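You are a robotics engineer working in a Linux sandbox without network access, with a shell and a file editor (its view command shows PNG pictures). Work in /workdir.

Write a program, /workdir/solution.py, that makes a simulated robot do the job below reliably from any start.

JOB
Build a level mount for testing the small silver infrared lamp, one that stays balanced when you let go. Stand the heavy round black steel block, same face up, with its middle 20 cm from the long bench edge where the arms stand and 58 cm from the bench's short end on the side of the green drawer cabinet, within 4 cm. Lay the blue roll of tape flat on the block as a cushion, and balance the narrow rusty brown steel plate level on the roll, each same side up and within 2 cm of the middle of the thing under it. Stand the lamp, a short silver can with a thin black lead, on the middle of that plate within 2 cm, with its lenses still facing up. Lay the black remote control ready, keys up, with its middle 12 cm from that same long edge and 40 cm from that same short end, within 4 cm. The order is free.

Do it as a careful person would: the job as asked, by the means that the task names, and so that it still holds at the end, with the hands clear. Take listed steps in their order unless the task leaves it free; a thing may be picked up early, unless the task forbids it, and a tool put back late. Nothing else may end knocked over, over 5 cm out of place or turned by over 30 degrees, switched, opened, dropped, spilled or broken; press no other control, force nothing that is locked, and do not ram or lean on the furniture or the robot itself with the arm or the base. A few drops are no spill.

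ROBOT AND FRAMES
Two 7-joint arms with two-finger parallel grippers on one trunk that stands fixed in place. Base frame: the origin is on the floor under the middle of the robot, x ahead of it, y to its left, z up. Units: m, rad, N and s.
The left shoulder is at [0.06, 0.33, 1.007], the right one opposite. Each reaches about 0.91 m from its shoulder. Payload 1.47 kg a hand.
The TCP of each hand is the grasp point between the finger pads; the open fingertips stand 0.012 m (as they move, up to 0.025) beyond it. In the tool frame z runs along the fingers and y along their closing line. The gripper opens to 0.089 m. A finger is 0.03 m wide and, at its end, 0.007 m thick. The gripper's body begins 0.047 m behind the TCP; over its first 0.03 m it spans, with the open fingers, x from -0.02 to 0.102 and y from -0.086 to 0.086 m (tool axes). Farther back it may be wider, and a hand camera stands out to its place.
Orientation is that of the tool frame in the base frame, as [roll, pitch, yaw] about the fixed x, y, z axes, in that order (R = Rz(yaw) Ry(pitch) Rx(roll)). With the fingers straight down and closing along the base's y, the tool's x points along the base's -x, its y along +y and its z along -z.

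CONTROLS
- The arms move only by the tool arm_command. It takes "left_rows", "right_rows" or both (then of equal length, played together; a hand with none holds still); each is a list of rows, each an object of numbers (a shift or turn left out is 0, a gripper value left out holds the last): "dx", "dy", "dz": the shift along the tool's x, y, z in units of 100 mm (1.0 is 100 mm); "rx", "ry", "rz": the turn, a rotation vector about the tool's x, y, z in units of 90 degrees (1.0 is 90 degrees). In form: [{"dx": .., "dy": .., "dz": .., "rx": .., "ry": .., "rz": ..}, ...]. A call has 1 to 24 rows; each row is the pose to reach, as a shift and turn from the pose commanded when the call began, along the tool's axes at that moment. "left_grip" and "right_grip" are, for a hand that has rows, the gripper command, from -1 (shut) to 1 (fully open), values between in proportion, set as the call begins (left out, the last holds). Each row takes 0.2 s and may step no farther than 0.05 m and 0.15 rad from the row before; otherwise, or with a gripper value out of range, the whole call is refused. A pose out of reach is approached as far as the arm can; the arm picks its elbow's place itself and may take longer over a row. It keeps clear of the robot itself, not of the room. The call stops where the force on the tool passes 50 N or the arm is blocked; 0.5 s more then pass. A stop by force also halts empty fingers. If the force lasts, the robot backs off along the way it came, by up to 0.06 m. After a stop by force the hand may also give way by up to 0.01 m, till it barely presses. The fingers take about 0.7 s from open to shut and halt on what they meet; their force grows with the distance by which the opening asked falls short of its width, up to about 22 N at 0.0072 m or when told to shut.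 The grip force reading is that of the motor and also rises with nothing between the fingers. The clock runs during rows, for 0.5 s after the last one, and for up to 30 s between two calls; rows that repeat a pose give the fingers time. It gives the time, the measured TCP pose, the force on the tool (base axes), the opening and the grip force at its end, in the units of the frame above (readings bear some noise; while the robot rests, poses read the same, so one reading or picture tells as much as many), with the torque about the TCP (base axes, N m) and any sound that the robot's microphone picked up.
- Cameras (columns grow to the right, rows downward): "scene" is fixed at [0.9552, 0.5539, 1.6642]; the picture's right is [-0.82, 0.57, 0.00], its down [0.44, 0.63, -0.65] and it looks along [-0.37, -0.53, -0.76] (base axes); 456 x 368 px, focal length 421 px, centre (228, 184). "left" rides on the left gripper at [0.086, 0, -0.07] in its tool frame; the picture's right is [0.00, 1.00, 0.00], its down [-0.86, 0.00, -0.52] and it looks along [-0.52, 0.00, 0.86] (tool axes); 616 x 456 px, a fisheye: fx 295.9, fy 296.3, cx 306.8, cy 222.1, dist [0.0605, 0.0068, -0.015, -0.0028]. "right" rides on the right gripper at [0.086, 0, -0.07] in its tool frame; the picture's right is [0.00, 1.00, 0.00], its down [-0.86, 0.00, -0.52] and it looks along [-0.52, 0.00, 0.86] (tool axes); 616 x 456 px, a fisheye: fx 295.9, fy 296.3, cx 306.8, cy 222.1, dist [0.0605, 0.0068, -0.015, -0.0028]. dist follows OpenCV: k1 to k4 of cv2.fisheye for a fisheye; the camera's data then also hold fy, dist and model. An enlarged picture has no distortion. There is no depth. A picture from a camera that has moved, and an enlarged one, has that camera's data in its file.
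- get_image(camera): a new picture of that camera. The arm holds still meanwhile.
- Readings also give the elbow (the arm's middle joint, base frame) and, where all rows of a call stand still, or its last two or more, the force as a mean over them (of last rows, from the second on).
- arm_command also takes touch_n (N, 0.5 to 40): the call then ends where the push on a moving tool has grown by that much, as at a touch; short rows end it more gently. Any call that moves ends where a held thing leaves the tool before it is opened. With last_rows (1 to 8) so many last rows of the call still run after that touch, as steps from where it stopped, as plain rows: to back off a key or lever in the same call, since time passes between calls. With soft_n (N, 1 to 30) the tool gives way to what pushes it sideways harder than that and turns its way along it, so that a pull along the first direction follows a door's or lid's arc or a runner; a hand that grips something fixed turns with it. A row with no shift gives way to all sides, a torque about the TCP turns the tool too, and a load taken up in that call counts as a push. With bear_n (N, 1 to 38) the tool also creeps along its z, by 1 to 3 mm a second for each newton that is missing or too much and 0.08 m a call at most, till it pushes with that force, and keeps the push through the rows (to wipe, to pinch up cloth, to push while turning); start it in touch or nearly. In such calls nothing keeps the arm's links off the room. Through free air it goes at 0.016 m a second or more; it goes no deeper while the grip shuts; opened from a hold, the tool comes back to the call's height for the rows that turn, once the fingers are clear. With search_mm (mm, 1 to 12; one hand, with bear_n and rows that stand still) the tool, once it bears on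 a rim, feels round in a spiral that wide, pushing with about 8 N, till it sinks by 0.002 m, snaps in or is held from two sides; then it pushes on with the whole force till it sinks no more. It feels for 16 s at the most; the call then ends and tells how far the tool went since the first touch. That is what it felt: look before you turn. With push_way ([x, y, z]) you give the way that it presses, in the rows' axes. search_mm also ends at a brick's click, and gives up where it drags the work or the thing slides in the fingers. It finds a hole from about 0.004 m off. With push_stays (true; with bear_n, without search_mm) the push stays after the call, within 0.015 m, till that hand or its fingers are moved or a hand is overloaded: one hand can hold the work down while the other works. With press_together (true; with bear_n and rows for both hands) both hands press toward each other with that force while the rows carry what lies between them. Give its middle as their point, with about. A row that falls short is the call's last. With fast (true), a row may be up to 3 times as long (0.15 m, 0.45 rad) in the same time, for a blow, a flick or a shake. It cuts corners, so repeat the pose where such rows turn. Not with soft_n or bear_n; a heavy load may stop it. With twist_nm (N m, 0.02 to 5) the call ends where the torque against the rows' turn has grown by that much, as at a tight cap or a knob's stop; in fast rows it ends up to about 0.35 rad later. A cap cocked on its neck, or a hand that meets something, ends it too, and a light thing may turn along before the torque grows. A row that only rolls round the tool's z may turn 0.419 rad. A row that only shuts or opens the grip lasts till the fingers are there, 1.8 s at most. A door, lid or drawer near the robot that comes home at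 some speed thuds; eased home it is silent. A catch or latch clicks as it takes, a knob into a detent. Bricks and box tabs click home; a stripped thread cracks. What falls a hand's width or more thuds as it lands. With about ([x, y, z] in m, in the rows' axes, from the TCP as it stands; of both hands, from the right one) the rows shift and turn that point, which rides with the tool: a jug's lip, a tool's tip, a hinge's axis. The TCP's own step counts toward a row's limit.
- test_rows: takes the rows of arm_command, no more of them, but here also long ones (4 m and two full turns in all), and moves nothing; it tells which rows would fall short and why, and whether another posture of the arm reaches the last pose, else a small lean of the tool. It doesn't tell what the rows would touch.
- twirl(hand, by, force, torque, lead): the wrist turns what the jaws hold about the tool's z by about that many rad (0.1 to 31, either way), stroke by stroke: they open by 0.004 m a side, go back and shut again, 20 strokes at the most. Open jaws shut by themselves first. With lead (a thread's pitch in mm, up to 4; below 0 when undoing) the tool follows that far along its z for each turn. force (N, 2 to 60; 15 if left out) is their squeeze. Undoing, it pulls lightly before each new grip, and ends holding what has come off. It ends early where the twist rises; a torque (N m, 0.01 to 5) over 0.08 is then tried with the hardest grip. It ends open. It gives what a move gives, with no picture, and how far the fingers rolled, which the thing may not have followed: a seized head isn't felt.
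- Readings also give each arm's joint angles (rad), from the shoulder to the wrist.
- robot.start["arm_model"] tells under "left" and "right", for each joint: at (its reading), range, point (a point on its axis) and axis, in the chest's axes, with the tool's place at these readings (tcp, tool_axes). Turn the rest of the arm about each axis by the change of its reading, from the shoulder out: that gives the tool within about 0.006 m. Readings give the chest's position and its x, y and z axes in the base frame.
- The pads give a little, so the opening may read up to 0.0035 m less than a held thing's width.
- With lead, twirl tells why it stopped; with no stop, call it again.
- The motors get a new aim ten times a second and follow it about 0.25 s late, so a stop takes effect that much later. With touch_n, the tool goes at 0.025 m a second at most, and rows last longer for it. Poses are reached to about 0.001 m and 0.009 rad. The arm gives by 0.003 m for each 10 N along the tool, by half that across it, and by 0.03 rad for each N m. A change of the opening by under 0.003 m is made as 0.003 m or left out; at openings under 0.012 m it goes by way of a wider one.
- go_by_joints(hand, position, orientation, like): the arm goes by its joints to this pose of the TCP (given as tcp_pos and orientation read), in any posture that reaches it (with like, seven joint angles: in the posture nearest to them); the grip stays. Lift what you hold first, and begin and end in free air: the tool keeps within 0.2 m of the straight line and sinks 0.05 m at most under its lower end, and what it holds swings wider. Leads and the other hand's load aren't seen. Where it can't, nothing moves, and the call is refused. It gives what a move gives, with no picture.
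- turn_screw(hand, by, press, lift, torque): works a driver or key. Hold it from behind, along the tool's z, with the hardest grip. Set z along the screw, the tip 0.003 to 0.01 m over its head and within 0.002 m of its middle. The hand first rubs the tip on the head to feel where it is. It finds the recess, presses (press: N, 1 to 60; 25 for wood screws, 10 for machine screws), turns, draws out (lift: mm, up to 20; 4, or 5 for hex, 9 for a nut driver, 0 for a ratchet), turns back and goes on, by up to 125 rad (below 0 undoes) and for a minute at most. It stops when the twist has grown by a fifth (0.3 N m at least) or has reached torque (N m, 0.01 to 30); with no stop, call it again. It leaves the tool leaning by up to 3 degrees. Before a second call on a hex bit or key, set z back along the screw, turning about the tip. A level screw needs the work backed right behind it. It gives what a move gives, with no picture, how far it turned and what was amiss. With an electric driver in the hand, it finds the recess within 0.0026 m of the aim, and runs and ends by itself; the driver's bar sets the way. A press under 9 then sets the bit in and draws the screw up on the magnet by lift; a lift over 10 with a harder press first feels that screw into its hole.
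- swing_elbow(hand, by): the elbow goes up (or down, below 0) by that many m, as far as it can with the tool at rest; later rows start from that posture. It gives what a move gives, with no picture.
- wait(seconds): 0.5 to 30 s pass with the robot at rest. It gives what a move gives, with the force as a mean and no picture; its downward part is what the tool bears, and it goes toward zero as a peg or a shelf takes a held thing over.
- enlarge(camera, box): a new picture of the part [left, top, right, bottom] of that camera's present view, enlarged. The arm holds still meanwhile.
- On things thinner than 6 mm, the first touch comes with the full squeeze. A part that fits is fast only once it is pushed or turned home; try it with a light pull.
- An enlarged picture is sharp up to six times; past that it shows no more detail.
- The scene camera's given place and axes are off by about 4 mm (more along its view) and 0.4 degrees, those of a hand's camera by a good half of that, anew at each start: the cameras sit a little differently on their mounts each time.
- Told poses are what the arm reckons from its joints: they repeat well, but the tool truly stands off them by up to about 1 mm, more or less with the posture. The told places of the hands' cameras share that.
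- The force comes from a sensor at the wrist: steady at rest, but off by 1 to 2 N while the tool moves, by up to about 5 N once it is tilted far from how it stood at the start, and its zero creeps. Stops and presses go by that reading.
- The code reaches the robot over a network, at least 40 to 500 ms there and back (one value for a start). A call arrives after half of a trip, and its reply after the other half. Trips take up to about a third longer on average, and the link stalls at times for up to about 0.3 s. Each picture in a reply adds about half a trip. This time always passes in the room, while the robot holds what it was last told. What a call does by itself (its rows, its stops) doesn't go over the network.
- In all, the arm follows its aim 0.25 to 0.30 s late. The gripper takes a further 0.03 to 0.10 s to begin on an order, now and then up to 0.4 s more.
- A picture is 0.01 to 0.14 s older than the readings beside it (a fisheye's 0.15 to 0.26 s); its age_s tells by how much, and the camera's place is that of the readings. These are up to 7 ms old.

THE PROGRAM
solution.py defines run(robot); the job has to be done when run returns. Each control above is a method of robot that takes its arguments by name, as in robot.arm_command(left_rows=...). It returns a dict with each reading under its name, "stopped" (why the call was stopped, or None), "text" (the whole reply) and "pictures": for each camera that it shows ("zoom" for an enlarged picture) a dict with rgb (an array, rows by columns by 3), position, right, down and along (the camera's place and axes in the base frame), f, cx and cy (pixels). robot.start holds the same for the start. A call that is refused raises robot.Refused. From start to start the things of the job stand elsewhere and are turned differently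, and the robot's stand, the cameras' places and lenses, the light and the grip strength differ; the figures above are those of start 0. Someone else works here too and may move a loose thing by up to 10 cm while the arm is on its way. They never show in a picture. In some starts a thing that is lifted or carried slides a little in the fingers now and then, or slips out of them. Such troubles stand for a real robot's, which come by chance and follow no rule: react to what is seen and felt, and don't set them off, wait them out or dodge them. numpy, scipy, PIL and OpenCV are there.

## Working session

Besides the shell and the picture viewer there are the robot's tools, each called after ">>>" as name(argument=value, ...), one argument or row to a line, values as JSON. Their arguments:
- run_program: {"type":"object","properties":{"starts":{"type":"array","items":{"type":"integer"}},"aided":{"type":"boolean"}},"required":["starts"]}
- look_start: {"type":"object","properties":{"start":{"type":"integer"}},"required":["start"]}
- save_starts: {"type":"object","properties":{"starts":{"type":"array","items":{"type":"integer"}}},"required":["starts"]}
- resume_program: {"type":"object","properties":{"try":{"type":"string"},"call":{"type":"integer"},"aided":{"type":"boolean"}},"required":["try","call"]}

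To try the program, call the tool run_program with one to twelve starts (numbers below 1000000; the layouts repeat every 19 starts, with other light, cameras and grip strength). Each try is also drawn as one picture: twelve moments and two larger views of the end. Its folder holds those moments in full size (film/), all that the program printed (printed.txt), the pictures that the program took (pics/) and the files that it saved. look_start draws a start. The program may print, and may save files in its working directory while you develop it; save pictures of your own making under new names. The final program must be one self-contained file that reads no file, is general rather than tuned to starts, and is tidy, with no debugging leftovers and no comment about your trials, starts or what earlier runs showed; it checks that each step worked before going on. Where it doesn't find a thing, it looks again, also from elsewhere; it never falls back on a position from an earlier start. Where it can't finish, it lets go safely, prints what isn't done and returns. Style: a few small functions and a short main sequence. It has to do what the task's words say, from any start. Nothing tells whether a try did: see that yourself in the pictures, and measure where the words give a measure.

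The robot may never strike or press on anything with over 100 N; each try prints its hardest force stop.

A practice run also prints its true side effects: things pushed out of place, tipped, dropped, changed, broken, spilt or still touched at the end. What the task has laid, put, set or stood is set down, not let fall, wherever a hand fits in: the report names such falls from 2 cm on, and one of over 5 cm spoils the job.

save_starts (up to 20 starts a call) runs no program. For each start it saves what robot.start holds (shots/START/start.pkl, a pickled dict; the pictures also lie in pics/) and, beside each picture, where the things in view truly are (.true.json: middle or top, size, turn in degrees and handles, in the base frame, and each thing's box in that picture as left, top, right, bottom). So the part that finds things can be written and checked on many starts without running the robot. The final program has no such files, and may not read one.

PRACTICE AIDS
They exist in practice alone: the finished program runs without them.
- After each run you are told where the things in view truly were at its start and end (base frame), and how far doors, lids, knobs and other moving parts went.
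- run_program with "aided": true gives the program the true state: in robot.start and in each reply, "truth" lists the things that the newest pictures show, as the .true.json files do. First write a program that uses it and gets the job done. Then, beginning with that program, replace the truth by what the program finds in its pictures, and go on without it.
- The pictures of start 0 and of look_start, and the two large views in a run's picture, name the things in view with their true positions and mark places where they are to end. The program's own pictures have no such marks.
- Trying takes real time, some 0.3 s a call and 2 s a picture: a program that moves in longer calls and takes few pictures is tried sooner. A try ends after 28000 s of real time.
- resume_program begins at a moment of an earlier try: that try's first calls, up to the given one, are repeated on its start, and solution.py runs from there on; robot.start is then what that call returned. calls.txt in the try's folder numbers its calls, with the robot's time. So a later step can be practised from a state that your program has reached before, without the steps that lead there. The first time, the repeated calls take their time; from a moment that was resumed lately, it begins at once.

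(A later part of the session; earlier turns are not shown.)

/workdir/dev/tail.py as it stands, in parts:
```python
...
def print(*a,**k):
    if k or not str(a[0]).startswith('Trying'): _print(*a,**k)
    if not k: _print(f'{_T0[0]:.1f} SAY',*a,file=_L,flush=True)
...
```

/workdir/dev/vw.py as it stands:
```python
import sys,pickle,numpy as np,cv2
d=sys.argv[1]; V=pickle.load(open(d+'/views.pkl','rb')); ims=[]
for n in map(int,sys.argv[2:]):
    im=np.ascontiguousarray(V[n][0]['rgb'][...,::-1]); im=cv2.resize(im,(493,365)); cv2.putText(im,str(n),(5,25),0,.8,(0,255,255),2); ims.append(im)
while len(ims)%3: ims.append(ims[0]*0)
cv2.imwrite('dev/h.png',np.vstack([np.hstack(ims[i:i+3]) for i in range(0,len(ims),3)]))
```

>>> run_program(
  starts=[190,191,192,193,194,196,197,198,199],
)

```text
start 190: the program ran to its end; ended at 274 s after 158 calls; force stops 0; side effects: none; picture: runs/038_start190/film.png
truly, at the start (base frame, m): round steel block middle [0.783, 0.065, 0.88], turned -10.0 degrees; test area top [0.56, 0.02, 0.86], turned -90.0 degrees; insulating tape middle [0.845, -0.031, 0.872], turned 15.0 degrees; rusty steel plate middle [0.509, -0.062, 0.863], turned -90.0 degrees; infrared lamp middle [0.668, 0.377, 0.895], turned -90.0 degrees; remote control middle [0.747, 0.312, 0.866], turned -90.0 degrees; extension jack middle [0.486, 0.243, 0.866], turned 173.0 degrees; camera stand middle [0.498, 0.344, 0.893], turned to -0.0 degrees (shut 0.0, open 70.0); pink power jack middle [0.436, 0.351, 0.866], turned -169.0 degrees; extension plug middle [0.531, 0.215, 0.865], turned -14.0 degrees; marker pen middle [0.478, -0.31, 0.869], turned -87.0 degrees; camera B2 video jack middle [0.437, 0.365, 0.867], turned 180.0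 degrees; black power lead middle [0.464, 0.356, 0.869]; coupler's grey jack middle [0.563, -0.25, 0.867], turned 90.0 degrees; wing nut middle [0.525, 0.339, 0.873], turned to -0.0 degrees (shut 0.0, open 90.0); black extension lead middle [0.547, 0.288, 0.863]
truly, at the end (base frame, m): round steel block middle [0.628, 0.129, 0.877], turned -11.0 degrees; test area top [0.56, 0.02, 0.86], turned -90.0 degrees; insulating tape middle [0.63, 0.13, 0.903], turned 19.0 degrees; rusty steel plate middle [0.635, 0.131, 0.916], turned -21.0 degrees; infrared lamp middle [0.633, 0.133, 0.953], turned -90.0 degrees; remote control middle [0.548, -0.05, 0.866], turned -120.0 degrees; camera stand middle [0.517, 0.469, 0.891], turned to 4.6 degrees (shut 0.0, open 70.0); camera B2 video jack middle [0.437, 0.365, 0.867], turned 180.0 degrees; wing nut middle [0.547, 0.461, 0.91], turned to 0.0 degrees (shut 0.0, open 90.0); pink power jack middle [0.436, 0.351, 0.866], turned -169.0 degrees; camera stand middle [0.498, 0.344, 0.893], turned to -0.0 degrees (shut 0.0, open 70.0); black power lead middle [0.464, 0.356, 0.869]; camera B1 video jack middle [0.49, 0.566, 0.867], turned 67.0 degrees; bullet camera middle [0.539, 0.385, 0.892], turned -104.0 degrees; red power jack middle [0.497, 0.578, 0.867], turned 142.0 degrees; bullet camera middle [0.563, 0.504, 0.892], turned -113.0 degrees
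truly, parts that move: camera stand turns from 0 (shut) to 70 (open) degrees: -0 at the start, -0 to 4.6 on the way, -0 at the end; wing nut turns from 0 (shut) to 90 (open) degrees: -0 at the start, -0 to -0 on the way, 0 at the end; camera stand turns from 0 (shut) to 70 (open) degrees: 4.6 at the start, 4.6 to 4.6 on the way, 4.6 at the end; camera stand turns from 0 (shut) to 70 (open) degrees: -0 at the start, -0 to -0 on the way, -0 at the end; recorder switch turns from -12 (shut) to 12 (open) degrees: -12 at the start, -12 to -12 on the way, -12 at the end; erase button slides from 0 (shut) to 2 (open) mm: -0 at the start, -0 to -0 on the way, -0 at the end; snapshot button slides from 0 (shut) to 2 (open) mm: -0 at the start, -0 to -0 on the way, -0 at the end; record button slides from 0 (shut) to 2 (open) mm: -0 at the start, -0 to -0 on the way, -0 at the end
Everything is in place.

start 191: the program ran to its end; ended at 296 s after 164 calls; force stops 0; side effects: none; picture: runs/038_start191/film.png
truly, at the start (base frame, m): round steel block middle [0.592, -0.536, 0.879], turned 48.0 degrees; test area top [0.375, -0.417, 0.86], turned -135.0 degrees; insulating tape middle [0.487, -0.565, 0.873], turned -83.0 degrees; rusty steel plate middle [0.405, -0.438, 0.863], turned -135.0 degrees; infrared lamp middle [0.703, -0.241, 0.895], turned -135.0 degrees; remote control middle [0.714, -0.343, 0.866], turned -135.0 degrees; pink power jack middle [0.521, -0.095, 0.866], turned 146.0 degrees; camera B2 video jack middle [0.532, -0.086, 0.867], turned 135.0 degrees; camera stand middle [0.56, -0.144, 0.893], turned to -0.0 degrees (shut 0.0, open 70.0); extension jack middle [0.48, -0.207, 0.866], turned 128.0 degrees; bullet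 camera middle [0.618, -0.144, 0.892], turned -149.0 degrees; extension plug middle [0.493, -0.259, 0.865], turned -59.0 degrees; black extension lead middle [0.555, -0.219, 0.863]; camera stand middle [0.661, -0.069, 0.891], turned to 4.6 degrees (shut 0.0, open 70.0); wing nut middle [0.677, -0.095, 0.91], turned to 0.0 degrees (shut 0.0, open 90.0); black video lead middle [0.706, -0.035, 0.872]
truly, at the end (base frame, m): round steel block middle [0.5, -0.391, 0.877], turned 46.0 degrees; test area top [0.375, -0.417, 0.86], turned -135.0 degrees; insulating tape middle [0.499, -0.393, 0.903], turned -85.0 degrees; rusty steel plate middle [0.499, -0.394, 0.916], turned -171.0 degrees; infrared lamp middle [0.499, -0.392, 0.953], turned -135.0 degrees; remote control middle [0.316, -0.461, 0.866], turned -130.0 degrees; lamp bracket middle [0.499, -0.392, 0.928], turned to 0.0 degrees (shut 0.0, open 80.0); recorder switch middle [0.369, -0.642, 0.887], turned to -12.0 degrees (shut -12.0, open 12.0); erase button middle [0.366, -0.684, 0.911], slid to -0.0 (shut 0.0, open 0.002); snapshot button middle [0.392, -0.71, 0.911], slid to -0.0 (shut 0.0, open 0.002); coupler's grey jack middle [0.186, -0.61, 0.867], turned 45.0 degrees; record button middle [0.417, -0.735, 0.911], slid to -0.0 (shut 0.0, open 0.002); test recorder middle [0.382, -0.757, 0.962], turned 135.0 degrees; video coupler lead middle [0.202, -0.676, 0.863]; black video test lead middle [0.544, -0.603, 0.874]; coupler's green jack middle [0.136, -0.659, 0.867], turned -135.0 degrees
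truly, parts that move: camera stand turns from 0 (shut) to 70 (open) degrees: -0 at the start, -0 to -0 on the way, -0 at the end; camera stand turns from 0 (shut) to 70 (open) degrees: 4.6 at the start, 4.6 to 4.6 on the way, 4.6 at the end; wing nut turns from 0 (shut) to 90 (open) degrees: 0 at the start, 0 to 0 on the way, 0 at the end; recorder switch turns from -12 (shut) to 12 (open) degrees: -12 at the start, -12 to -12 on the way, -12 at the end; erase button slides from 0 (shut) to 2 (open) mm: -0 at the start, -0 to -0 on the way, -0 at the end; snapshot button slides from 0 (shut) to 2 (open) mm: -0 at the start, -0 to -0 on the way, -0 at the end; record button slides from 0 (shut) to 2 (open) mm: -0 at the start, -0 to -0 on the way, -0 at the end; camera stand turns from 0 (shut) to 70 (open) degrees: -0 at the start, -0 to -0 on the way, -0 at the end
Trying again: the fingers didn't close on the sides of the infrared lamp
Everything is in place.

start 192: the program ran to its end; ended at 341 s after 198 calls; force stops 0; side effects: none; picture: runs/038_start192/film.png
truly, at the start (base frame, m): round steel block middle [0.466, -0.49, 0.877], turned 63.0 degrees; test area top [0.304, -0.417, 0.86], turned -135.0 degrees; insulating tape middle [0.526, -0.649, 0.872], turned 68.0 degrees; rusty steel plate middle [0.246, -0.447, 0.863], turned -135.0 degrees; infrared lamp middle [0.633, -0.241, 0.895], turned -135.0 degrees; remote control middle [0.643, -0.343, 0.866], turned -135.0 degrees; camera B2 video jack middle [0.461, -0.086, 0.867], turned 135.0 degrees; pink power jack middle [0.451, -0.095, 0.866], turned 146.0 degrees; camera stand middle [0.489, -0.144, 0.893], turned to -0.0 degrees (shut 0.0, open 70.0); camera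 stand middle [0.591, -0.069, 0.891], turned to 4.6 degrees (shut 0.0, open 70.0); black video lead middle [0.478, -0.108, 0.868]; wing nut middle [0.607, -0.095, 0.91], turned to 0.0 degrees (shut 0.0, open 90.0); black power lead middle [0.474, -0.111, 0.869]; bullet camera middle [0.548, -0.144, 0.892], turned -149.0 degrees; wing nut middle [0.505, -0.166, 0.873], turned to -0.0 degrees (shut 0.0, open 90.0); black video lead middle [0.635, -0.035, 0.872]
truly, at the end (base frame, m): round steel block middle [0.427, -0.393, 0.877], turned 63.0 degrees; test area top [0.304, -0.417, 0.86], turned -135.0 degrees; insulating tape middle [0.426, -0.394, 0.903], turned 79.0 degrees; rusty steel plate middle [0.426, -0.395, 0.916], turned -172.0 degrees; infrared lamp middle [0.429, -0.394, 0.953], turned -136.0 degrees; remote control middle [0.243, -0.463, 0.866], turned -127.0 degrees; lamp bracket middle [0.429, -0.394, 0.928], turned to 0.4 degrees (shut 0.0, open 80.0); recorder switch middle [0.299, -0.642, 0.887], turned to -12.0 degrees (shut -12.0, open 12.0); erase button middle [0.296, -0.684, 0.911], slid to -0.0 (shut 0.0, open 0.002); snapshot button middle [0.321, -0.71, 0.911], slid to -0.0 (shut 0.0, open 0.002); black video test lead middle [0.476, -0.606, 0.874]; record button middle [0.347, -0.735, 0.911], slid to -0.0 (shut 0.0, open 0.002); test recorder middle [0.311, -0.757, 0.962], turned 135.0 degrees; black power lead middle [0.514, -0.284, 0.892]; extension plug middle [0.422, -0.259, 0.865], turned -59.0 degrees; coupler's grey jack middle [0.115, -0.61, 0.867], turned 45.0 degrees
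truly, parts that move: camera stand turns from 0 (shut) to 70 (open) degrees: -0 at the start, -0 to -0 on the way, -0 at the end; camera stand turns from 0 (shut) to 70 (open) degrees: 4.6 at the start, 4.6 to 4.6 on the way, 4.6 at the end; wing nut turns from 0 (shut) to 90 (open) degrees: 0 at the start, 0 to 0 on the way, 0 at the end; wing nut turns from 0 (shut) to 90 (open) degrees: -0 at the start, -0 to -0 on the way, -0 at the end; recorder switch turns from -12 (shut) to 12 (open) degrees: -12 at the start, -12 to -12 on the way, -12 at the end; erase button slides from 0 (shut) to 2 (open) mm: -0 at the start, -0 to -0 on the way, -0 at the end; snapshot button slides from 0 (shut) to 2 (open) mm: -0 at the start, -0 to -0 on the way, -0 at the end; record button slides from 0 (shut) to 2 (open) mm: -0 at the start, -0 to -0 on the way, -0 at the end
Trying again: the steel plate slipped out of the fingers
Trying again: the remote control slipped out of the fingers
Trying again: the fingers didn't close on the sides of the infrared lamp
Everything is in place.

start 193: the program ran to its end; ended at 331 s after 176 calls; force stops 0; side effects: none; picture: runs/038_start193/film.png
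truly, at the start (base frame, m): round steel block middle [0.802, 0.105, 0.877], turned 106.0 degrees; test area top [0.51, 0.02, 0.86], turned -90.0 degrees; insulating tape middle [0.637, -0.007, 0.873], turned -17.0 degrees; rusty steel plate middle [0.458, -0.016, 0.863], turned -90.0 degrees; infrared lamp middle [0.618, 0.377, 0.895], turned -90.0 degrees; remote control middle [0.697, 0.312, 0.866], turned -90.0 degrees; camera stand middle [0.448, 0.344, 0.893], turned to -0.0 degrees (shut 0.0, open 70.0); extension jack middle [0.436, 0.244, 0.866], turned 173.0 degrees; pink power jack middle [0.386, 0.351, 0.866], turned -169.0 degrees; black power lead middle [0.414, 0.356, 0.869]; black video lead middle [0.414, 0.362, 0.868]; camera B2 video jack middle [0.387, 0.366, 0.867], turned -180.0 degrees; wing nut middle [0.475, 0.34, 0.873], turned to -0.0 degrees (shut 0.0, open 90.0); extension plug middle [0.481, 0.215, 0.865], turned -14.0 degrees; black extension lead middle [0.497, 0.288, 0.863]; bullet camera middle [0.489, 0.385, 0.892], turned -104.0 degrees
truly, at the end (base frame, m): round steel block middle [0.575, 0.129, 0.877], turned 106.0 degrees; test area top [0.51, 0.02, 0.86], turned -90.0 degrees; insulating tape middle [0.574, 0.126, 0.903], turned -6.0 degrees; rusty steel plate middle [0.572, 0.125, 0.916], turned -22.0 degrees; infrared lamp middle [0.568, 0.127, 0.953], turned -90.0 degrees; remote control middle [0.498, -0.05, 0.866], turned -120.0 degrees; wing nut middle [0.496, 0.462, 0.91], turned to 0.0 degrees (shut 0.0, open 90.0); camera stand middle [0.466, 0.469, 0.891], turned to 4.6 degrees (shut 0.0, open 70.0); camera B2 video jack middle [0.387, 0.366, 0.867], turned -180.0 degrees; camera stand middle [0.448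, 0.344, 0.893], turned to -0.0 degrees (shut 0.0, open 70.0); pink power jack middle [0.386, 0.351, 0.866], turned -169.0 degrees; bullet camera middle [0.489, 0.385, 0.892], turned -104.0 degrees; black power lead middle [0.414, 0.356, 0.869]; camera B1 video jack middle [0.44, 0.566, 0.867], turned 67.0 degrees; bullet camera middle [0.513, 0.504, 0.892], turned -113.0 degrees; red power jack middle [0.447, 0.578, 0.867], turned 143.0 degrees
truly, parts that move: camera stand turns from 0 (shut) to 70 (open) degrees: -0 at the start, -0 to 4.6 on the way, -0 at the end; wing nut turns from 0 (shut) to 90 (open) degrees: -0 at the start, -0 to -0 on the way, 0 at the end; camera stand turns from 0 (shut) to 70 (open) degrees: 4.6 at the start, 4.6 to 4.6 on the way, 4.6 at the end; camera stand turns from 0 (shut) to 70 (open) degrees: -0 at the start, -0 to -0 on the way, -0 at the end; recorder switch turns from -12 (shut) to 12 (open) degrees: -12 at the start, -12 to -12 on the way, -12 at the end; erase button slides from 0 (shut) to 2 (open) mm: -0 at the start, -0 to -0 on the way, -0 at the end; snapshot button slides from 0 (shut) to 2 (open) mm: -0 at the start, -0 to -0 on the way, -0 at the end; wing nut turns from 0 (shut) to 90 (open) degrees: -0 at the start, -0 to -0 on the way, -0 at the end
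Everything is in place.

start 194: the program ran to its end; ended at 308 s after 166 calls; force stops 0; side effects: none; picture: runs/038_start194/film.png
truly, at the start (base frame, m): round steel block middle [0.721, -0.172, 0.88], turned 161.0 degrees; test area top [0.56, -0.13, 0.86], turned -90.0 degrees; insulating tape middle [0.888, -0.07, 0.872], turned -154.0 degrees; rusty steel plate middle [0.525, -0.254, 0.863], turned -90.0 degrees; infrared lamp middle [0.668, 0.227, 0.895], turned -90.0 degrees; remote control middle [0.62, 0.088, 0.866], turned -177.0 degrees; extension jack middle [0.486, 0.093, 0.866], turned 173.0 degrees; camera stand middle [0.498, 0.194, 0.893], turned to -0.0 degrees (shut 0.0, open 70.0); pink power jack middle [0.436, 0.201, 0.866], turned -169.0 degrees; extension plug middle [0.531, 0.065, 0.865], turned -14.0 degrees; camera B2 video jack middle [0.437, 0.215, 0.867], turned 180.0 degrees; black power lead middle [0.464, 0.206, 0.869]; black video lead middle [0.464, 0.212, 0.868]; wing nut middle [0.525, 0.189, 0.873], turned to -0.0 degrees (shut 0.0, open 90.0); black extension lead middle [0.547, 0.138, 0.863]; bullet camera middle [0.539, 0.235, 0.892], turned -104.0 degrees
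truly, at the end (base frame, m): round steel block middle [0.628, -0.021, 0.877], turned 164.0 degrees; test area top [0.56, -0.13, 0.86], turned -90.0 degrees; insulating tape middle [0.63, -0.023, 0.903], turned -149.0 degrees; rusty steel plate middle [0.629, -0.025, 0.916], turned -132.0 degrees; infrared lamp middle [0.629, -0.022, 0.953], turned -90.0 degrees; remote control middle [0.548, -0.204, 0.866], turned -150.0 degrees; small hook middle [0.459, 0.576, 0.886], turned -90.0 degrees; thin black lead middle [0.478, 0.579, 0.889]; marker pen middle [0.478, -0.46, 0.869], turned -87.0 degrees; white terminal plug middle [0.516, 0.494, 0.889], turned 123.0 degrees; big hank's outer power plug middle [0.52, 0.477, 0.887], turned 91.0 degrees; big hank's power jack middle [0.501, 0.557, 0.887], turned -36.0 degrees; thin white lead middle [0.505, 0.544, 0.883]; camera B1 video jack middle [0.49, 0.416, 0.867], turned 67.0 degrees; red power jack middle [0.497, 0.428, 0.867], turned 142.0 degrees; big hank's outer white video plug middle [0.537, 0.494, 0.89], turned 75.0 degrees
truly, parts that move: camera stand turns from 0 (shut) to 70 (open) degrees: -0 at the start, -0 to -0 on the way, -0 at the end; wing nut turns from 0 (shut) to 90 (open) degrees: -0 at the start, -0 to -0 on the way, -0 at the end; recorder switch turns from -12 (shut) to 12 (open) degrees: -12 at the start, -12 to -12 on the way, -12 at the end; erase button slides from 0 (shut) to 2 (open) mm: -0 at the start, -0 to -0 on the way, -0 at the end; snapshot button slides from 0 (shut) to 2 (open) mm: -0 at the start, -0 to -0 on the way, -0 at the end; blue down key slides from 0 (shut) to 1 (open) mm: -0 at the start, -0 to -0 on the way, -0 at the end; wing nut turns from 0 (shut) to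 90 (open) degrees: -0 at the start, -0 to -0 on the way, -0 at the end; blue right key slides from 0 (shut) to 1 (open) mm: -0 at the start, -0 to -0 on the way, -0 at the end
Everything is in place.

start 196: the program ran to its end; ended at 293 s after 163 calls; force stops 0; side effects: none; picture: runs/038_start196/film.png
truly, at the start (base frame, m): round steel block middle [0.828, -0.102, 0.877], turned -77.0 degrees; test area top [0.51, -0.08, 0.86], turned -90.0 degrees; insulating tape middle [0.771, -0.069, 0.872], turned 97.0 degrees; rusty steel plate middle [0.589, -0.212, 0.863], turned -90.0 degrees; infrared lamp middle [0.618, 0.277, 0.895], turned -90.0 degrees; remote control middle [0.697, 0.212, 0.866], turned -90.0 degrees; camera stand middle [0.448, 0.244, 0.893], turned to -0.0 degrees (shut 0.0, open 70.0); extension jack middle [0.436, 0.143, 0.866], turned 173.0 degrees; pink power jack middle [0.386, 0.251, 0.866], turned -169.0 degrees; black power lead middle [0.414, 0.256, 0.869]; camera B2 video jack middle [0.387, 0.265, 0.867], turned 180.0 degrees; black video lead middle [0.414, 0.262, 0.868]; wing nut middle [0.475, 0.239, 0.873], turned to -0.0 degrees (shut 0.0, open 90.0); extension plug middle [0.481, 0.115, 0.865], turned -14.0 degrees; bullet camera middle [0.489, 0.285, 0.892], turned -104.0 degrees; black extension lead middle [0.497, 0.188, 0.863]
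truly, at the end (base frame, m): round steel block middle [0.574, 0.028, 0.877], turned -77.0 degrees; test area top [0.51, -0.08, 0.86], turned -90.0 degrees; insulating tape middle [0.573, 0.029, 0.903], turned 88.0 degrees; rusty steel plate middle [0.571, 0.03, 0.916], turned -121.0 degrees; infrared lamp middle [0.57, 0.031, 0.953], turned -90.0 degrees; remote control middle [0.5, -0.151, 0.866], turned -130.0 degrees; white terminal plug middle [0.466, 0.544, 0.889], turned 123.0 degrees; big hank's outer power plug middle [0.47, 0.527, 0.887], turned 91.0 degrees; camera B1 video jack middle [0.44, 0.466, 0.867], turned 67.0 degrees; marker pen middle [0.428, -0.41, 0.869], turned -87.0 degrees; red power jack middle [0.447, 0.478, 0.867], turned 142.0 degrees; camera stand middle [0.467, 0.369, 0.891], turned to 4.6 degrees (shut 0.0, open 70.0); wing nut middle [0.496, 0.362, 0.91], turned to 0.0 degrees (shut 0.0, open 90.0); thin white lead middle [0.494, 0.521, 0.889]; big hank's outer white video plug middle [0.487, 0.544, 0.89], turned 75.0 degrees; small hook middle [0.409, 0.626, 0.886], turned -90.0 degrees
truly, parts that move: camera stand turns from 0 (shut) to 70 (open) degrees: -0 at the start, -0 to 4.6 on the way, 4.6 at the end; wing nut turns from 0 (shut) to 90 (open) degrees: -0 at the start, -0 to -0 on the way, 0 at the end; recorder switch turns from -12 (shut) to 12 (open) degrees: -12 at the start, -12 to -12 on the way, -12 at the end; erase button slides from 0 (shut) to 2 (open) mm: -0 at the start, -0 to -0 on the way, -0 at the end; snapshot button slides from 0 (shut) to 2 (open) mm: -0 at the start, -0 to -0 on the way, -0 at the end; wing nut turns from 0 (shut) to 90 (open) degrees: -0 at the start, -0 to -0 on the way, -0 at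 the end; wing nut turns from 0 (shut) to 90 (open) degrees: 0 at the start, 0 to 0 on the way, 0 at the end; lamp bracket turns from 0 (shut) to 80 (open) degrees: 0 at the start, 0 to 0.7 on the way, 0.7 at the end
Everything is in place.

start 197: the program ran to its end; ended at 295 s after 164 calls; force stops 0; side effects: none; picture: runs/038_start197/film.png
truly, at the start (base frame, m): round steel block middle [0.738, -0.016, 0.879], turned 108.0 degrees; test area top [0.61, -0.03, 0.86], turned -90.0 degrees; insulating tape middle [0.863, -0.088, 0.872], turned 36.0 degrees; rusty steel plate middle [0.664, -0.096, 0.863], turned -90.0 degrees; infrared lamp middle [0.718, 0.327, 0.895], turned -90.0 degrees; remote control middle [0.797, 0.262, 0.866], turned -90.0 degrees; pink power jack middle [0.486, 0.301, 0.866], turned -169.0 degrees; camera stand middle [0.548, 0.294, 0.893], turned to -0.0 degrees (shut 0.0, open 70.0); camera B2 video jack middle [0.487, 0.315, 0.867], turned 180.0 degrees; extension jack middle [0.536, 0.193, 0.866], turned 173.0 degrees; black power lead middle [0.514, 0.306, 0.869]; black video lead middle [0.514, 0.312, 0.868]; wing nut middle [0.575, 0.289, 0.873], turned to -0.0 degrees (shut 0.0, open 90.0); extension plug middle [0.581, 0.165, 0.865], turned -14.0 degrees; black extension lead middle [0.597, 0.237, 0.863]; bullet camera middle [0.589, 0.335, 0.892], turned -104.0 degrees
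truly, at the end (base frame, m): round steel block middle [0.678, 0.08, 0.877], turned 109.0 degrees; test area top [0.61, -0.03, 0.86], turned -90.0 degrees; insulating tape middle [0.677, 0.084, 0.903], turned 35.0 degrees; rusty steel plate middle [0.674, 0.086, 0.916], turned -131.0 degrees; infrared lamp middle [0.673, 0.088, 0.953], turned -90.0 degrees; remote control middle [0.595, -0.102, 0.866], turned -120.0 degrees; camera stand middle [0.567, 0.419, 0.891], turned to 4.6 degrees (shut 0.0, open 70.0); camera B1 video jack middle [0.54, 0.515, 0.867], turned 67.0 degrees; camera B2 video jack middle [0.487, 0.315, 0.867], turned 180.0 degrees; red power jack middle [0.547, 0.528, 0.867], turned 142.0 degrees; wing nut middle [0.596, 0.411, 0.91], turned to 0.0 degrees (shut 0.0, open 90.0); marker pen middle [0.528, -0.36, 0.869], turned -87.0 degrees; pink power jack middle [0.486, 0.301, 0.866], turned -169.0 degrees; big hank's outer power plug middle [0.57, 0.577, 0.887], turned 91.0 degrees; white terminal plug middle [0.566, 0.594, 0.889], turned 123.0 degrees; black power lead middle [0.514, 0.306, 0.869]
truly, parts that move: camera stand turns from 0 (shut) to 70 (open) degrees: -0 at the start, -0 to 4.6 on the way, 4.6 at the end; wing nut turns from 0 (shut) to 90 (open) degrees: -0 at the start, -0 to -0 on the way, 0 at the end; recorder switch turns from -12 (shut) to 12 (open) degrees: -12 at the start, -12 to -12 on the way, -12 at the end; erase button slides from 0 (shut) to 2 (open) mm: -0 at the start, -0 to -0 on the way, -0 at the end; snapshot button slides from 0 (shut) to 2 (open) mm: -0 at the start, -0 to -0 on the way, -0 at the end; record button slides from 0 (shut) to 2 (open) mm: -0 at the start, -0 to -0 on the way, -0 at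 the end; wing nut turns from 0 (shut) to 90 (open) degrees: -0 at the start, -0 to -0 on the way, -0 at the end; wing nut turns from 0 (shut) to 90 (open) degrees: 0 at the start, 0 to 0 on the way, 0 at the end
Everything is in place.

start 198: the program ran to its end; ended at 1053 s after 619 calls; force stops 0; side effects: remote was dropped, not set down; remote control was let fall 6 cm into its place; picture: runs/038_start198/film.png
truly, at the start (base frame, m): round steel block middle [0.657, -0.007, 0.881], turned -53.0 degrees; test area top [0.51, -0.08, 0.86], turned -90.0 degrees; insulating tape middle [0.744, -0.085, 0.875], turned -121.0 degrees; rusty steel plate middle [0.494, -0.152, 0.863], turned -90.0 degrees; infrared lamp middle [0.618, 0.277, 0.895], turned -90.0 degrees; remote control middle [0.697, 0.212, 0.866], turned -90.0 degrees; camera stand middle [0.448, 0.244, 0.893], turned to -0.0 degrees (shut 0.0, open 70.0); pink power jack middle [0.386, 0.251, 0.866], turned -169.0 degrees; extension jack middle [0.436, 0.143, 0.866], turned 173.0 degrees; camera B2 video jack middle [0.387, 0.265, 0.867], turned 180.0 degrees; black power lead middle [0.414, 0.256, 0.869]; black video lead middle [0.414, 0.262, 0.868]; wing nut middle [0.475, 0.239, 0.873], turned to -0.0 degrees (shut 0.0, open 90.0); extension plug middle [0.481, 0.115, 0.865], turned -14.0 degrees; bullet camera middle [0.489, 0.285, 0.892], turned -104.0 degrees; black extension lead middle [0.497, 0.188, 0.863]
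truly, at the end (base frame, m): round steel block middle [0.58, 0.032, 0.877], turned -53.0 degrees; test area top [0.51, -0.08, 0.86], turned -90.0 degrees; insulating tape middle [0.583, 0.028, 0.903], turned -137.0 degrees; rusty steel plate middle [0.586, 0.03, 0.916], turned -32.0 degrees; infrared lamp middle [0.584, 0.03, 0.953], turned -90.0 degrees; remote control middle [0.62, 0.208, 0.868], turned 98.0 degrees; marker pen middle [0.428, -0.41, 0.869], turned -87.0 degrees; white terminal plug middle [0.466, 0.544, 0.889], turned 123.0 degrees; big hank's outer power plug middle [0.47, 0.527, 0.887], turned 91.0 degrees; camera B1 video jack middle [0.44, 0.466, 0.867], turned 67.0 degrees; red power jack middle [0.447, 0.478, 0.867], turned 142.0 degrees; camera stand middle [0.467, 0.369, 0.891], turned to 4.6 degrees (shut 0.0, open 70.0); wing nut middle [0.496, 0.362, 0.91], turned to 0.0 degrees (shut 0.0, open 90.0); big hank's outer white video plug middle [0.487, 0.544, 0.89], turned 75.0 degrees; thin white lead middle [0.506, 0.513, 0.892]; small hook middle [0.409, 0.626, 0.886], turned -90.0 degrees
truly, parts that move: camera stand turns from 0 (shut) to 70 (open) degrees: -0 at the start, -0 to 4.6 on the way, 4.6 at the end; wing nut turns from 0 (shut) to 90 (open) degrees: -0 at the start, -0 to -0 on the way, 0 at the end; recorder switch turns from -12 (shut) to 12 (open) degrees: -12 at the start, -12 to -12 on the way, -12 at the end; erase button slides from 0 (shut) to 2 (open) mm: -0 at the start, -0 to -0 on the way, -0 at the end; snapshot button slides from 0 (shut) to 2 (open) mm: -0 at the start, -0 to -0 on the way, -0 at the end; wing nut turns from 0 (shut) to 90 (open) degrees: -0 at the start, -0 to -0 on the way, -0 at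 the end; wing nut turns from 0 (shut) to 90 (open) degrees: 0 at the start, 0 to 0 on the way, 0 at the end; lamp bracket turns from 0 (shut) to 80 (open) degrees: 0 at the start, 0 to 0.4 on the way, 0.4 at the end
Trying again: the remote control slipped out of the fingers
Trying again: the remote control wasn't found
Trying again: the remote control wasn't found
Trying again: the remote control wasn't found
Trying again: the remote control wasn't found
Trying again: the remote control wasn't found
Trying again: the remote control wasn't found
Trying again: the remote control wasn't found
Trying again: the remote control wasn't found
Trying again: the remote control wasn't found
Trying again: the remote control wasn't found
Trying again: the remote control wasn't found
Giving up a step: the remote control couldn't be brought to its place
Trying again: the remote control wasn't found
Trying again: the remote control wasn't found
Trying again: the remote control wasn't found
Trying again: the remote control wasn't found
Trying again: the remote control wasn't found
Trying again: the remote control wasn't found
Trying again: the remote control wasn't found
Trying again: the remote control wasn't found
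Trying again: the remote control wasn't found
Trying again: the remote control wasn't found
Trying again: the remote control wasn't found
Trying again: the remote control wasn't found
Giving up a step: the remote control couldn't be brought to its place
Not in place: remote control

start 199: the program ran to its end; ended at 279 s after 161 calls; force stops 0; side effects: none; picture: runs/038_start199/film.png
truly, at the start (base frame, m): round steel block middle [0.804, -0.055, 0.881], turned 78.0 degrees; test area top [0.51, -0.08, 0.86], turned -90.0 degrees; insulating tape middle [0.67, -0.165, 0.869], turned -18.0 degrees; rusty steel plate middle [0.584, -0.22, 0.863], turned -90.0 degrees; infrared lamp middle [0.618, 0.277, 0.895], turned -90.0 degrees; remote control middle [0.697, 0.212, 0.866], turned -90.0 degrees; camera stand middle [0.448, 0.244, 0.893], turned to -0.0 degrees (shut 0.0, open 70.0); pink power jack middle [0.386, 0.251, 0.866], turned -169.0 degrees; extension jack middle [0.436, 0.143, 0.866], turned 173.0 degrees; black power lead middle [0.414, 0.256, 0.869]; camera B2 video jack middle [0.387, 0.265, 0.867], turned 180.0 degrees; black video lead middle [0.414, 0.262, 0.868]; wing nut middle [0.475, 0.239, 0.873], turned to -0.0 degrees (shut 0.0, open 90.0); bullet camera middle [0.489, 0.285, 0.892], turned -104.0 degrees; extension plug middle [0.481, 0.115, 0.865], turned -14.0 degrees; black extension lead middle [0.497, 0.188, 0.863]
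truly, at the end (base frame, m): round steel block middle [0.576, 0.028, 0.877], turned 79.0 degrees; test area top [0.51, -0.08, 0.86], turned -90.0 degrees; insulating tape middle [0.576, 0.029, 0.903], turned -38.0 degrees; rusty steel plate middle [0.575, 0.031, 0.916], turned -122.0 degrees; infrared lamp middle [0.576, 0.033, 0.953], turned -90.0 degrees; remote control middle [0.497, -0.152, 0.866], turned -130.0 degrees; marker pen middle [0.428, -0.41, 0.869], turned -87.0 degrees; white terminal plug middle [0.466, 0.544, 0.889], turned 123.0 degrees; big hank's outer power plug middle [0.47, 0.527, 0.887], turned 91.0 degrees; camera B1 video jack middle [0.44, 0.466, 0.867], turned 67.0 degrees; red power jack middle [0.447, 0.478, 0.867], turned 142.0 degrees; camera stand middle [0.467, 0.369, 0.891], turned to 4.6 degrees (shut 0.0, open 70.0); wing nut middle [0.496, 0.362, 0.91], turned to 0.0 degrees (shut 0.0, open 90.0); big hank's outer white video plug middle [0.487, 0.544, 0.89], turned 75.0 degrees; thin white lead middle [0.506, 0.513, 0.892]; small hook middle [0.409, 0.626, 0.886], turned -90.0 degrees
truly, parts that move: camera stand turns from 0 (shut) to 70 (open) degrees: -0 at the start, -0 to 4.6 on the way, 4.6 at the end; wing nut turns from 0 (shut) to 90 (open) degrees: -0 at the start, -0 to -0 on the way, 0 at the end; recorder switch turns from -12 (shut) to 12 (open) degrees: -12 at the start, -12 to -12 on the way, -12 at the end; erase button slides from 0 (shut) to 2 (open) mm: -0 at the start, -0 to -0 on the way, -0 at the end; snapshot button slides from 0 (shut) to 2 (open) mm: -0 at the start, -0 to -0 on the way, -0 at the end; wing nut turns from 0 (shut) to 90 (open) degrees: -0 at the start, -0 to -0 on the way,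 -0 at the end; wing nut turns from 0 (shut) to 90 (open) degrees: 0 at the start, 0 to 0 on the way, 0 at the end; lamp bracket turns from 0 (shut) to 80 (open) degrees: 0 at the start, 0 to 0.7 on the way, 0.7 at the end
Everything is in place.
```

```bash
cd /workdir && ls runs/038_start198/pics | wc -l; ls runs/038_start198/pics | sed -n 55,85p | grep png | tr '\n' ' '; awk '$2>170 && $2<235' runs/038_start198/calls.txt | tr '\n' ';' | cut -c1-1500
```

```text
448
139_right.png 145_left.png 148_left.png 158_left.png 162_left.png 164_left.png 166_left.png 168_left.png 171_left.png 174_left.png 178_right.png 181_right.png 184_left.png 186_left.png 188_left.png 94 170.1 s arm_command;95 171.4 s arm_command;96 173.3 s arm_command;97 176.2 s arm_command;98 176.3 s get_image;99 178.5 s arm_command;100 180.2 s arm_command;101 183.0 s arm_command;102 184.5 s arm_command;103 186.0 s arm_command;104 187.1 s arm_command;105 188.6 s arm_command;106 191.2 s arm_command;107 191.3 s get_image;108 193.8 s arm_command;109 194.7 s arm_command;110 194.8 s get_image;111 195.9 s arm_command;112 199.0 s arm_command;113 201.6 s arm_command;114 201.7 s get_image;115 205.3 s arm_command;116 207.0 s arm_command;117 210.1 s arm_command;118 211.4 s arm_command;119 211.5 s get_image;120 214.4 s arm_command;121 216.5 s arm_command;122 216.6 s get_image;123 218.4 s arm_command;124 219.7 s arm_command;125 221.8 s arm_command;126 223.6 s arm_command;127 225.0 s arm_command;128 226.3 s arm_command;129 228.2 s arm_command;130 229.7 s arm_command;131 229.8 s get_image;132 230.9 s arm_command;133 232.4 s arm_command;134 232.5 s get_image;135 234.7 s arm_command;136 234.8 s get_image;
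```

View /workdir/runs/038_start198/film.png

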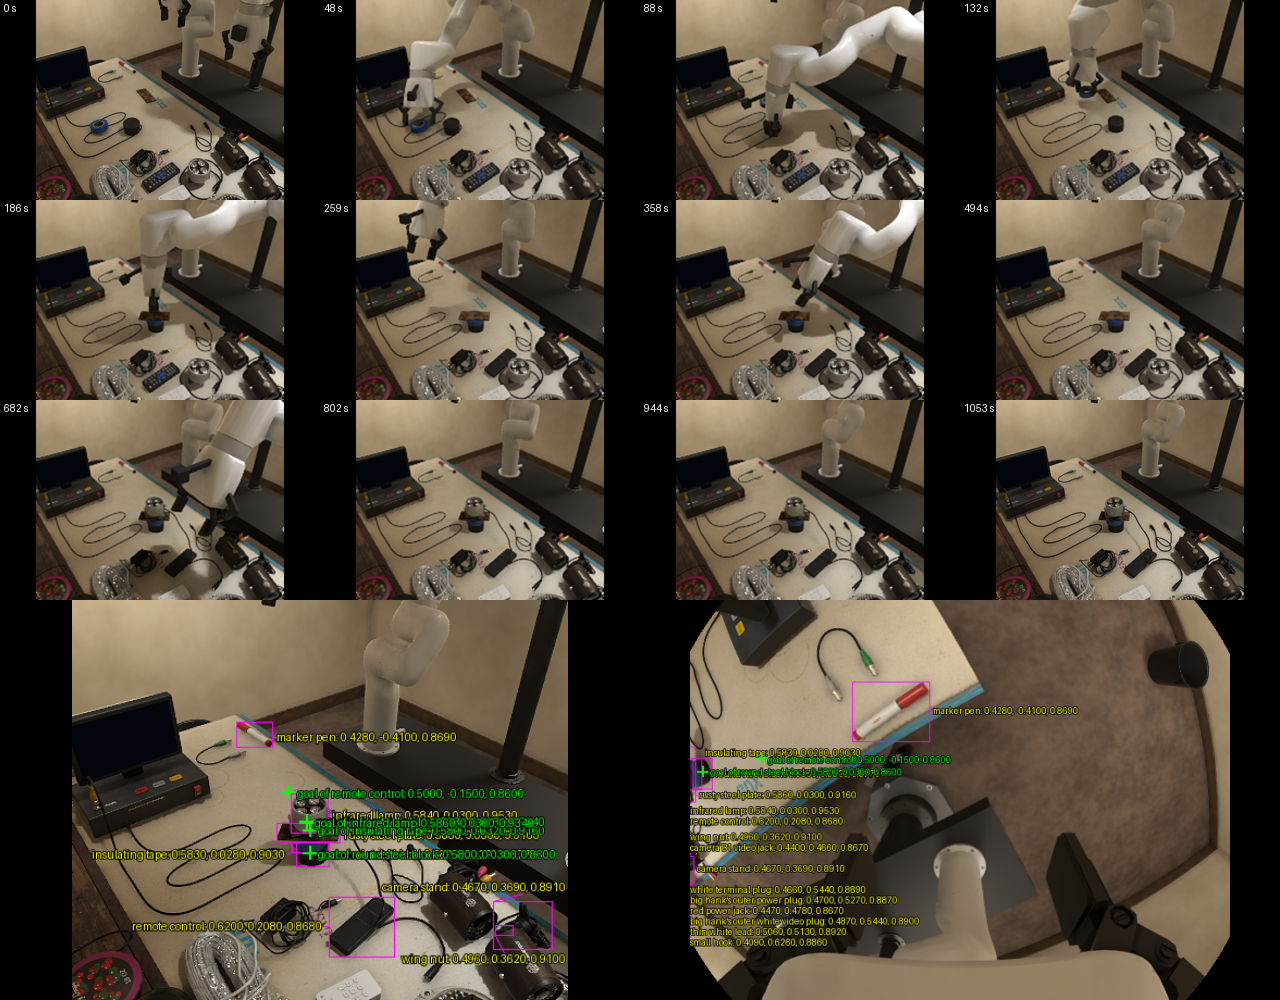

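```bash
cd /workdir && cat > solution.py <<'X'
def run(robot):
    r=robot.start
    print({k:v for k,v in r.items() if k in('time','left_tcp_pos','left_orientation','left_grip_width','stopped','heard','left_wrist_force','left_ft_torque')})
X
python3 - <<'X'
import cv2,numpy as np
d='/workdir/runs/038_start198/pics/'
cv2.imwrite('/workdir/dev/h.png',np.hstack([cv2.resize(cv2.imread(d+n+'_left.png'),(493,365)) for n in ('119','122','131')]))
X
```

```text
[ WARN:0@0.011] global loadsave.cpp:275 findDecoder imread_('/workdir/runs/038_start198/pics/119_left.png'): can't open/read file: check file path/integrity
Traceback (most recent call last):
  File "<stdin>", line 3, in <module>
cv2.error: OpenCV(4.12.0) /io/opencv/modules/imgproc/src/resize.cpp:4208: error: (-215:Assertion failed) !ssize.empty() in function 'resize'
```

>>> resume_program(
  try="038_start198",
  call=126,
)

```text
start 198: the program ran to its end; ended at 224 s after 0 calls; force stops 0; side effects: remote was dropped, not set down; remote control was let fall 6 cm into its place; picture: runs/039_start198/film.png
truly, at the start (base frame, m): round steel block middle [0.657, -0.007, 0.881], turned -53.0 degrees; test area top [0.51, -0.08, 0.86], turned -90.0 degrees; insulating tape middle [0.744, -0.085, 0.875], turned -121.0 degrees; rusty steel plate middle [0.494, -0.152, 0.863], turned -90.0 degrees; infrared lamp middle [0.618, 0.277, 0.895], turned -90.0 degrees; remote control middle [0.697, 0.212, 0.866], turned -90.0 degrees; camera stand middle [0.448, 0.244, 0.893], turned to -0.0 degrees (shut 0.0, open 70.0); pink power jack middle [0.386, 0.251, 0.866], turned -169.0 degrees; extension jack middle [0.436, 0.143, 0.866], turned 173.0 degrees; camera B2 video jack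 middle [0.387, 0.265, 0.867], turned 180.0 degrees; black power lead middle [0.414, 0.256, 0.869]; black video lead middle [0.414, 0.262, 0.868]; wing nut middle [0.475, 0.239, 0.873], turned to -0.0 degrees (shut 0.0, open 90.0); extension plug middle [0.481, 0.115, 0.865], turned -14.0 degrees; bullet camera middle [0.489, 0.285, 0.892], turned -104.0 degrees; black extension lead middle [0.497, 0.188, 0.863]
truly, at the end (base frame, m): round steel block middle [0.58, 0.032, 0.877], turned -53.0 degrees; test area top [0.51, -0.08, 0.86], turned -90.0 degrees; insulating tape middle [0.583, 0.028, 0.903], turned -137.0 degrees; rusty steel plate middle [0.586, 0.03, 0.916], turned -32.0 degrees; infrared lamp middle [0.618, 0.277, 0.895], turned -90.0 degrees; remote control middle [0.62, 0.208, 0.868], turned 98.0 degrees; black power lead middle [0.645, 0.151, 0.88]; small black plug middle [0.628, 0.146, 0.865], turned -116.0 degrees; black extension lead middle [0.497, 0.188, 0.863]; extension plug middle [0.481, 0.115, 0.865], turned -14.0 degrees; lamp bracket middle [0.618, 0.277, 0.87], turned to 0.0 degrees (shut 0.0, open 80.0); wing nut middle [0.475, 0.239, 0.873], turned to -0.0 degrees (shut 0.0, open 90.0); plug-in adapter middle [0.702, 0.131, 0.879], turned -90.0 degrees; black power lead middle [0.601, 0.283, 0.864]; extension jack middle [0.436, 0.143, 0.866], turned 173.0 degrees; camera stand middle [0.448, 0.244, 0.893], turned to -0.0 degrees (shut 0.0, open 70.0)
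truly, parts that move: camera stand turns from 0 (shut) to 70 (open) degrees: -0 at the start, -0 to 4.6 on the way, -0 at the end; wing nut turns from 0 (shut) to 90 (open) degrees: -0 at the start, -0 to -0 on the way, -0 at the end; recorder switch turns from -12 (shut) to 12 (open) degrees: -12 at the start, -12 to -12 on the way, -12 at the end; erase button slides from 0 (shut) to 2 (open) mm: -0 at the start, -0 to -0 on the way, -0 at the end; snapshot button slides from 0 (shut) to 2 (open) mm: -0 at the start, -0 to -0 on the way, -0 at the end; wing nut turns from 0 (shut) to 90 (open) degrees: -0 at the start, -0 to -0 on the way, -0 at the end; wing nut turns from 0 (shut) to 90 (open) degrees: 0 at the start, 0 to 0 on the way, 0 at the end; lamp bracket turns from 0 (shut) to 80 (open) degrees: 0 at the start, 0 to 0 on the way, 0 at the end
{'stopped': 'stopped in row 6 (left hand): the held thing left the tool; the commanded pose is now the measured one', 'time': 223.6, 'left_tcp_pos': [0.5782, 0.1537, 0.9581], 'left_orientation': [3.135, -0.084, -0.166], 'left_wrist_force': [-0.1, -0.1, -0.8], 'left_ft_torque': [0.03, -0.02, -0.01], 'left_grip_width': 0.0161}
```

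View /workdir/dev/h.png

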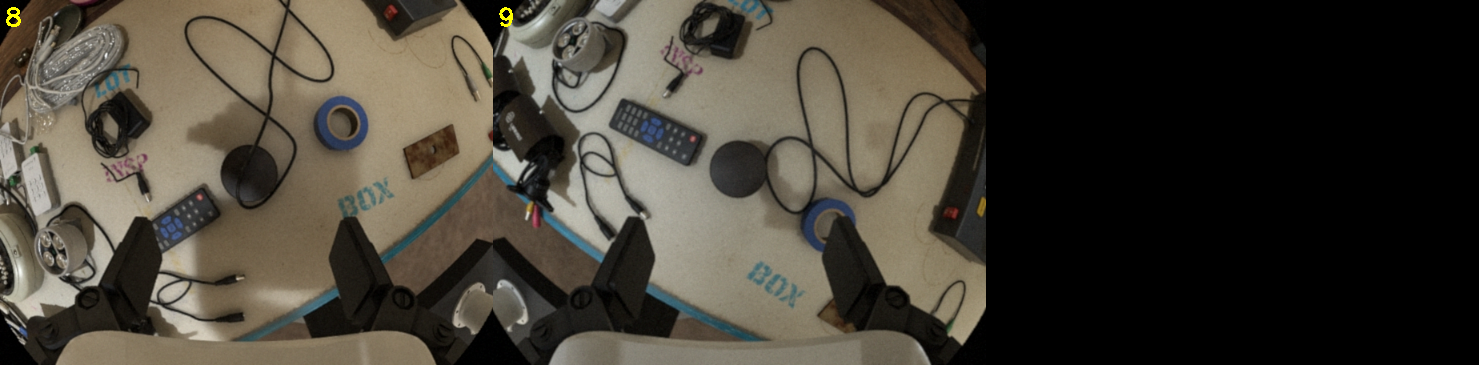

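```bash
cd /workdir && awk '/PLAN infrared/{c++} c>=1' runs/034_start1/log.txt | grep "PLAN\|grip'\|SAY\|match.*lamp" | sed 's/ q \[.*ez [0-9.]*//' | cut -c1-140 | head -16; n=$(awk '/PLAN infrared/{c++} c==1' runs/034_start1/log.txt | grep "match.*lamp" | sed -n 2p | awk '{print $3}'); python3 dev/vw.py runs/034_start1 $((n-1)) $n $((n+1))
```

```text
260.9 PLAN infrared lamp right yaw/lean/end [15.0, 0.0, 14.0] off 0.0 lift 0.934 end [0.505, -0.376] cpu 0.1
262.7    r 3 {'right_grip': 0.9101123595505618} [0.4514, -0.3699, 1.0584] F [-0.1, 0.2, -0.3] w 0.0848  
266.3 match 45 infrared lamp r 0.04 base 0.86 score 0.6 ([0.702, -0.243], 16) ('err', [-1.0, -2.0], 'z', 0.873, 'tilt', 0)
270.7 match 46 infrared lamp r 0.04 base 0.86 score 0.62 ([0.7, -0.243], 15) ('err', [-3.0, -2.0], 'z', 0.873, 'tilt', 0)
272.6    r 3 {'right_grip': 0.2134831460674158} [0.6999, -0.2425, 0.9059] F [-0.6, 0.4, 0.3] w 0.0672  
274.0    r 3 {'right_grip': 0.9101123595505618} [0.6999, -0.2425, 0.9059] F [-0.4, 0.2, -0.4] w 0.0853  
274.0 SAY Trying again: the fingers didn't close on the sides of the infrared lamp
277.4 match 47 infrared lamp r 0.16 base 0.86 score 0.65 ([0.698, -0.242], 14) ('err', [-5.0, -1.0], 'z', 0.873, 'tilt', 0)
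277.4 match 47 infrared lamp r 0.16 base 0.919 score 0.33 ([0.802, -0.238], 11) ('err', [99.0, 3.0], 'z', 0.873, 'tilt', 0)
281.6 PLAN infrared lamp right yaw/lean/end [-75.0, 0.0, -76.0] off 0.0 lift 0.934 end [0.506, -0.376] cpu 0.1
283.4    r 3 {'right_grip': 0.9101123595505618} [0.4504, -0.3708, 1.0584] F [-0.1, 0.3, -0.3] w 0.0853  
287.3 match 49 infrared lamp r 0.04 base 0.86 score 0.56 ([0.703, -0.241], 15) ('err', [-0.0, -0.0], 'z', 0.873, 'tilt', 0)
291.8 match 50 infrared lamp r 0.04 base 0.86 score 0.5 ([0.702, -0.239], 13) ('err', [-1.0, 2.0], 'z', 0.873, 'tilt', 0)
293.7    r 3 {'right_grip': 0.2134831460674158} [0.7004, -0.2419, 0.9062] F [-0.4, 0.1, -0.6] w 0.0609  
294.9    r 3 {'right_grip': -1.0} [0.7004, -0.2419, 0.9063] F [-0.3, 0.2, -0.4] w 0.0609  
306.5    r 3 {'right_grip': 0.9101123595505618} [0.507, -0.3747, 0.9651] F [-0.5, 0.1, -0.4] w 0.0853  
```

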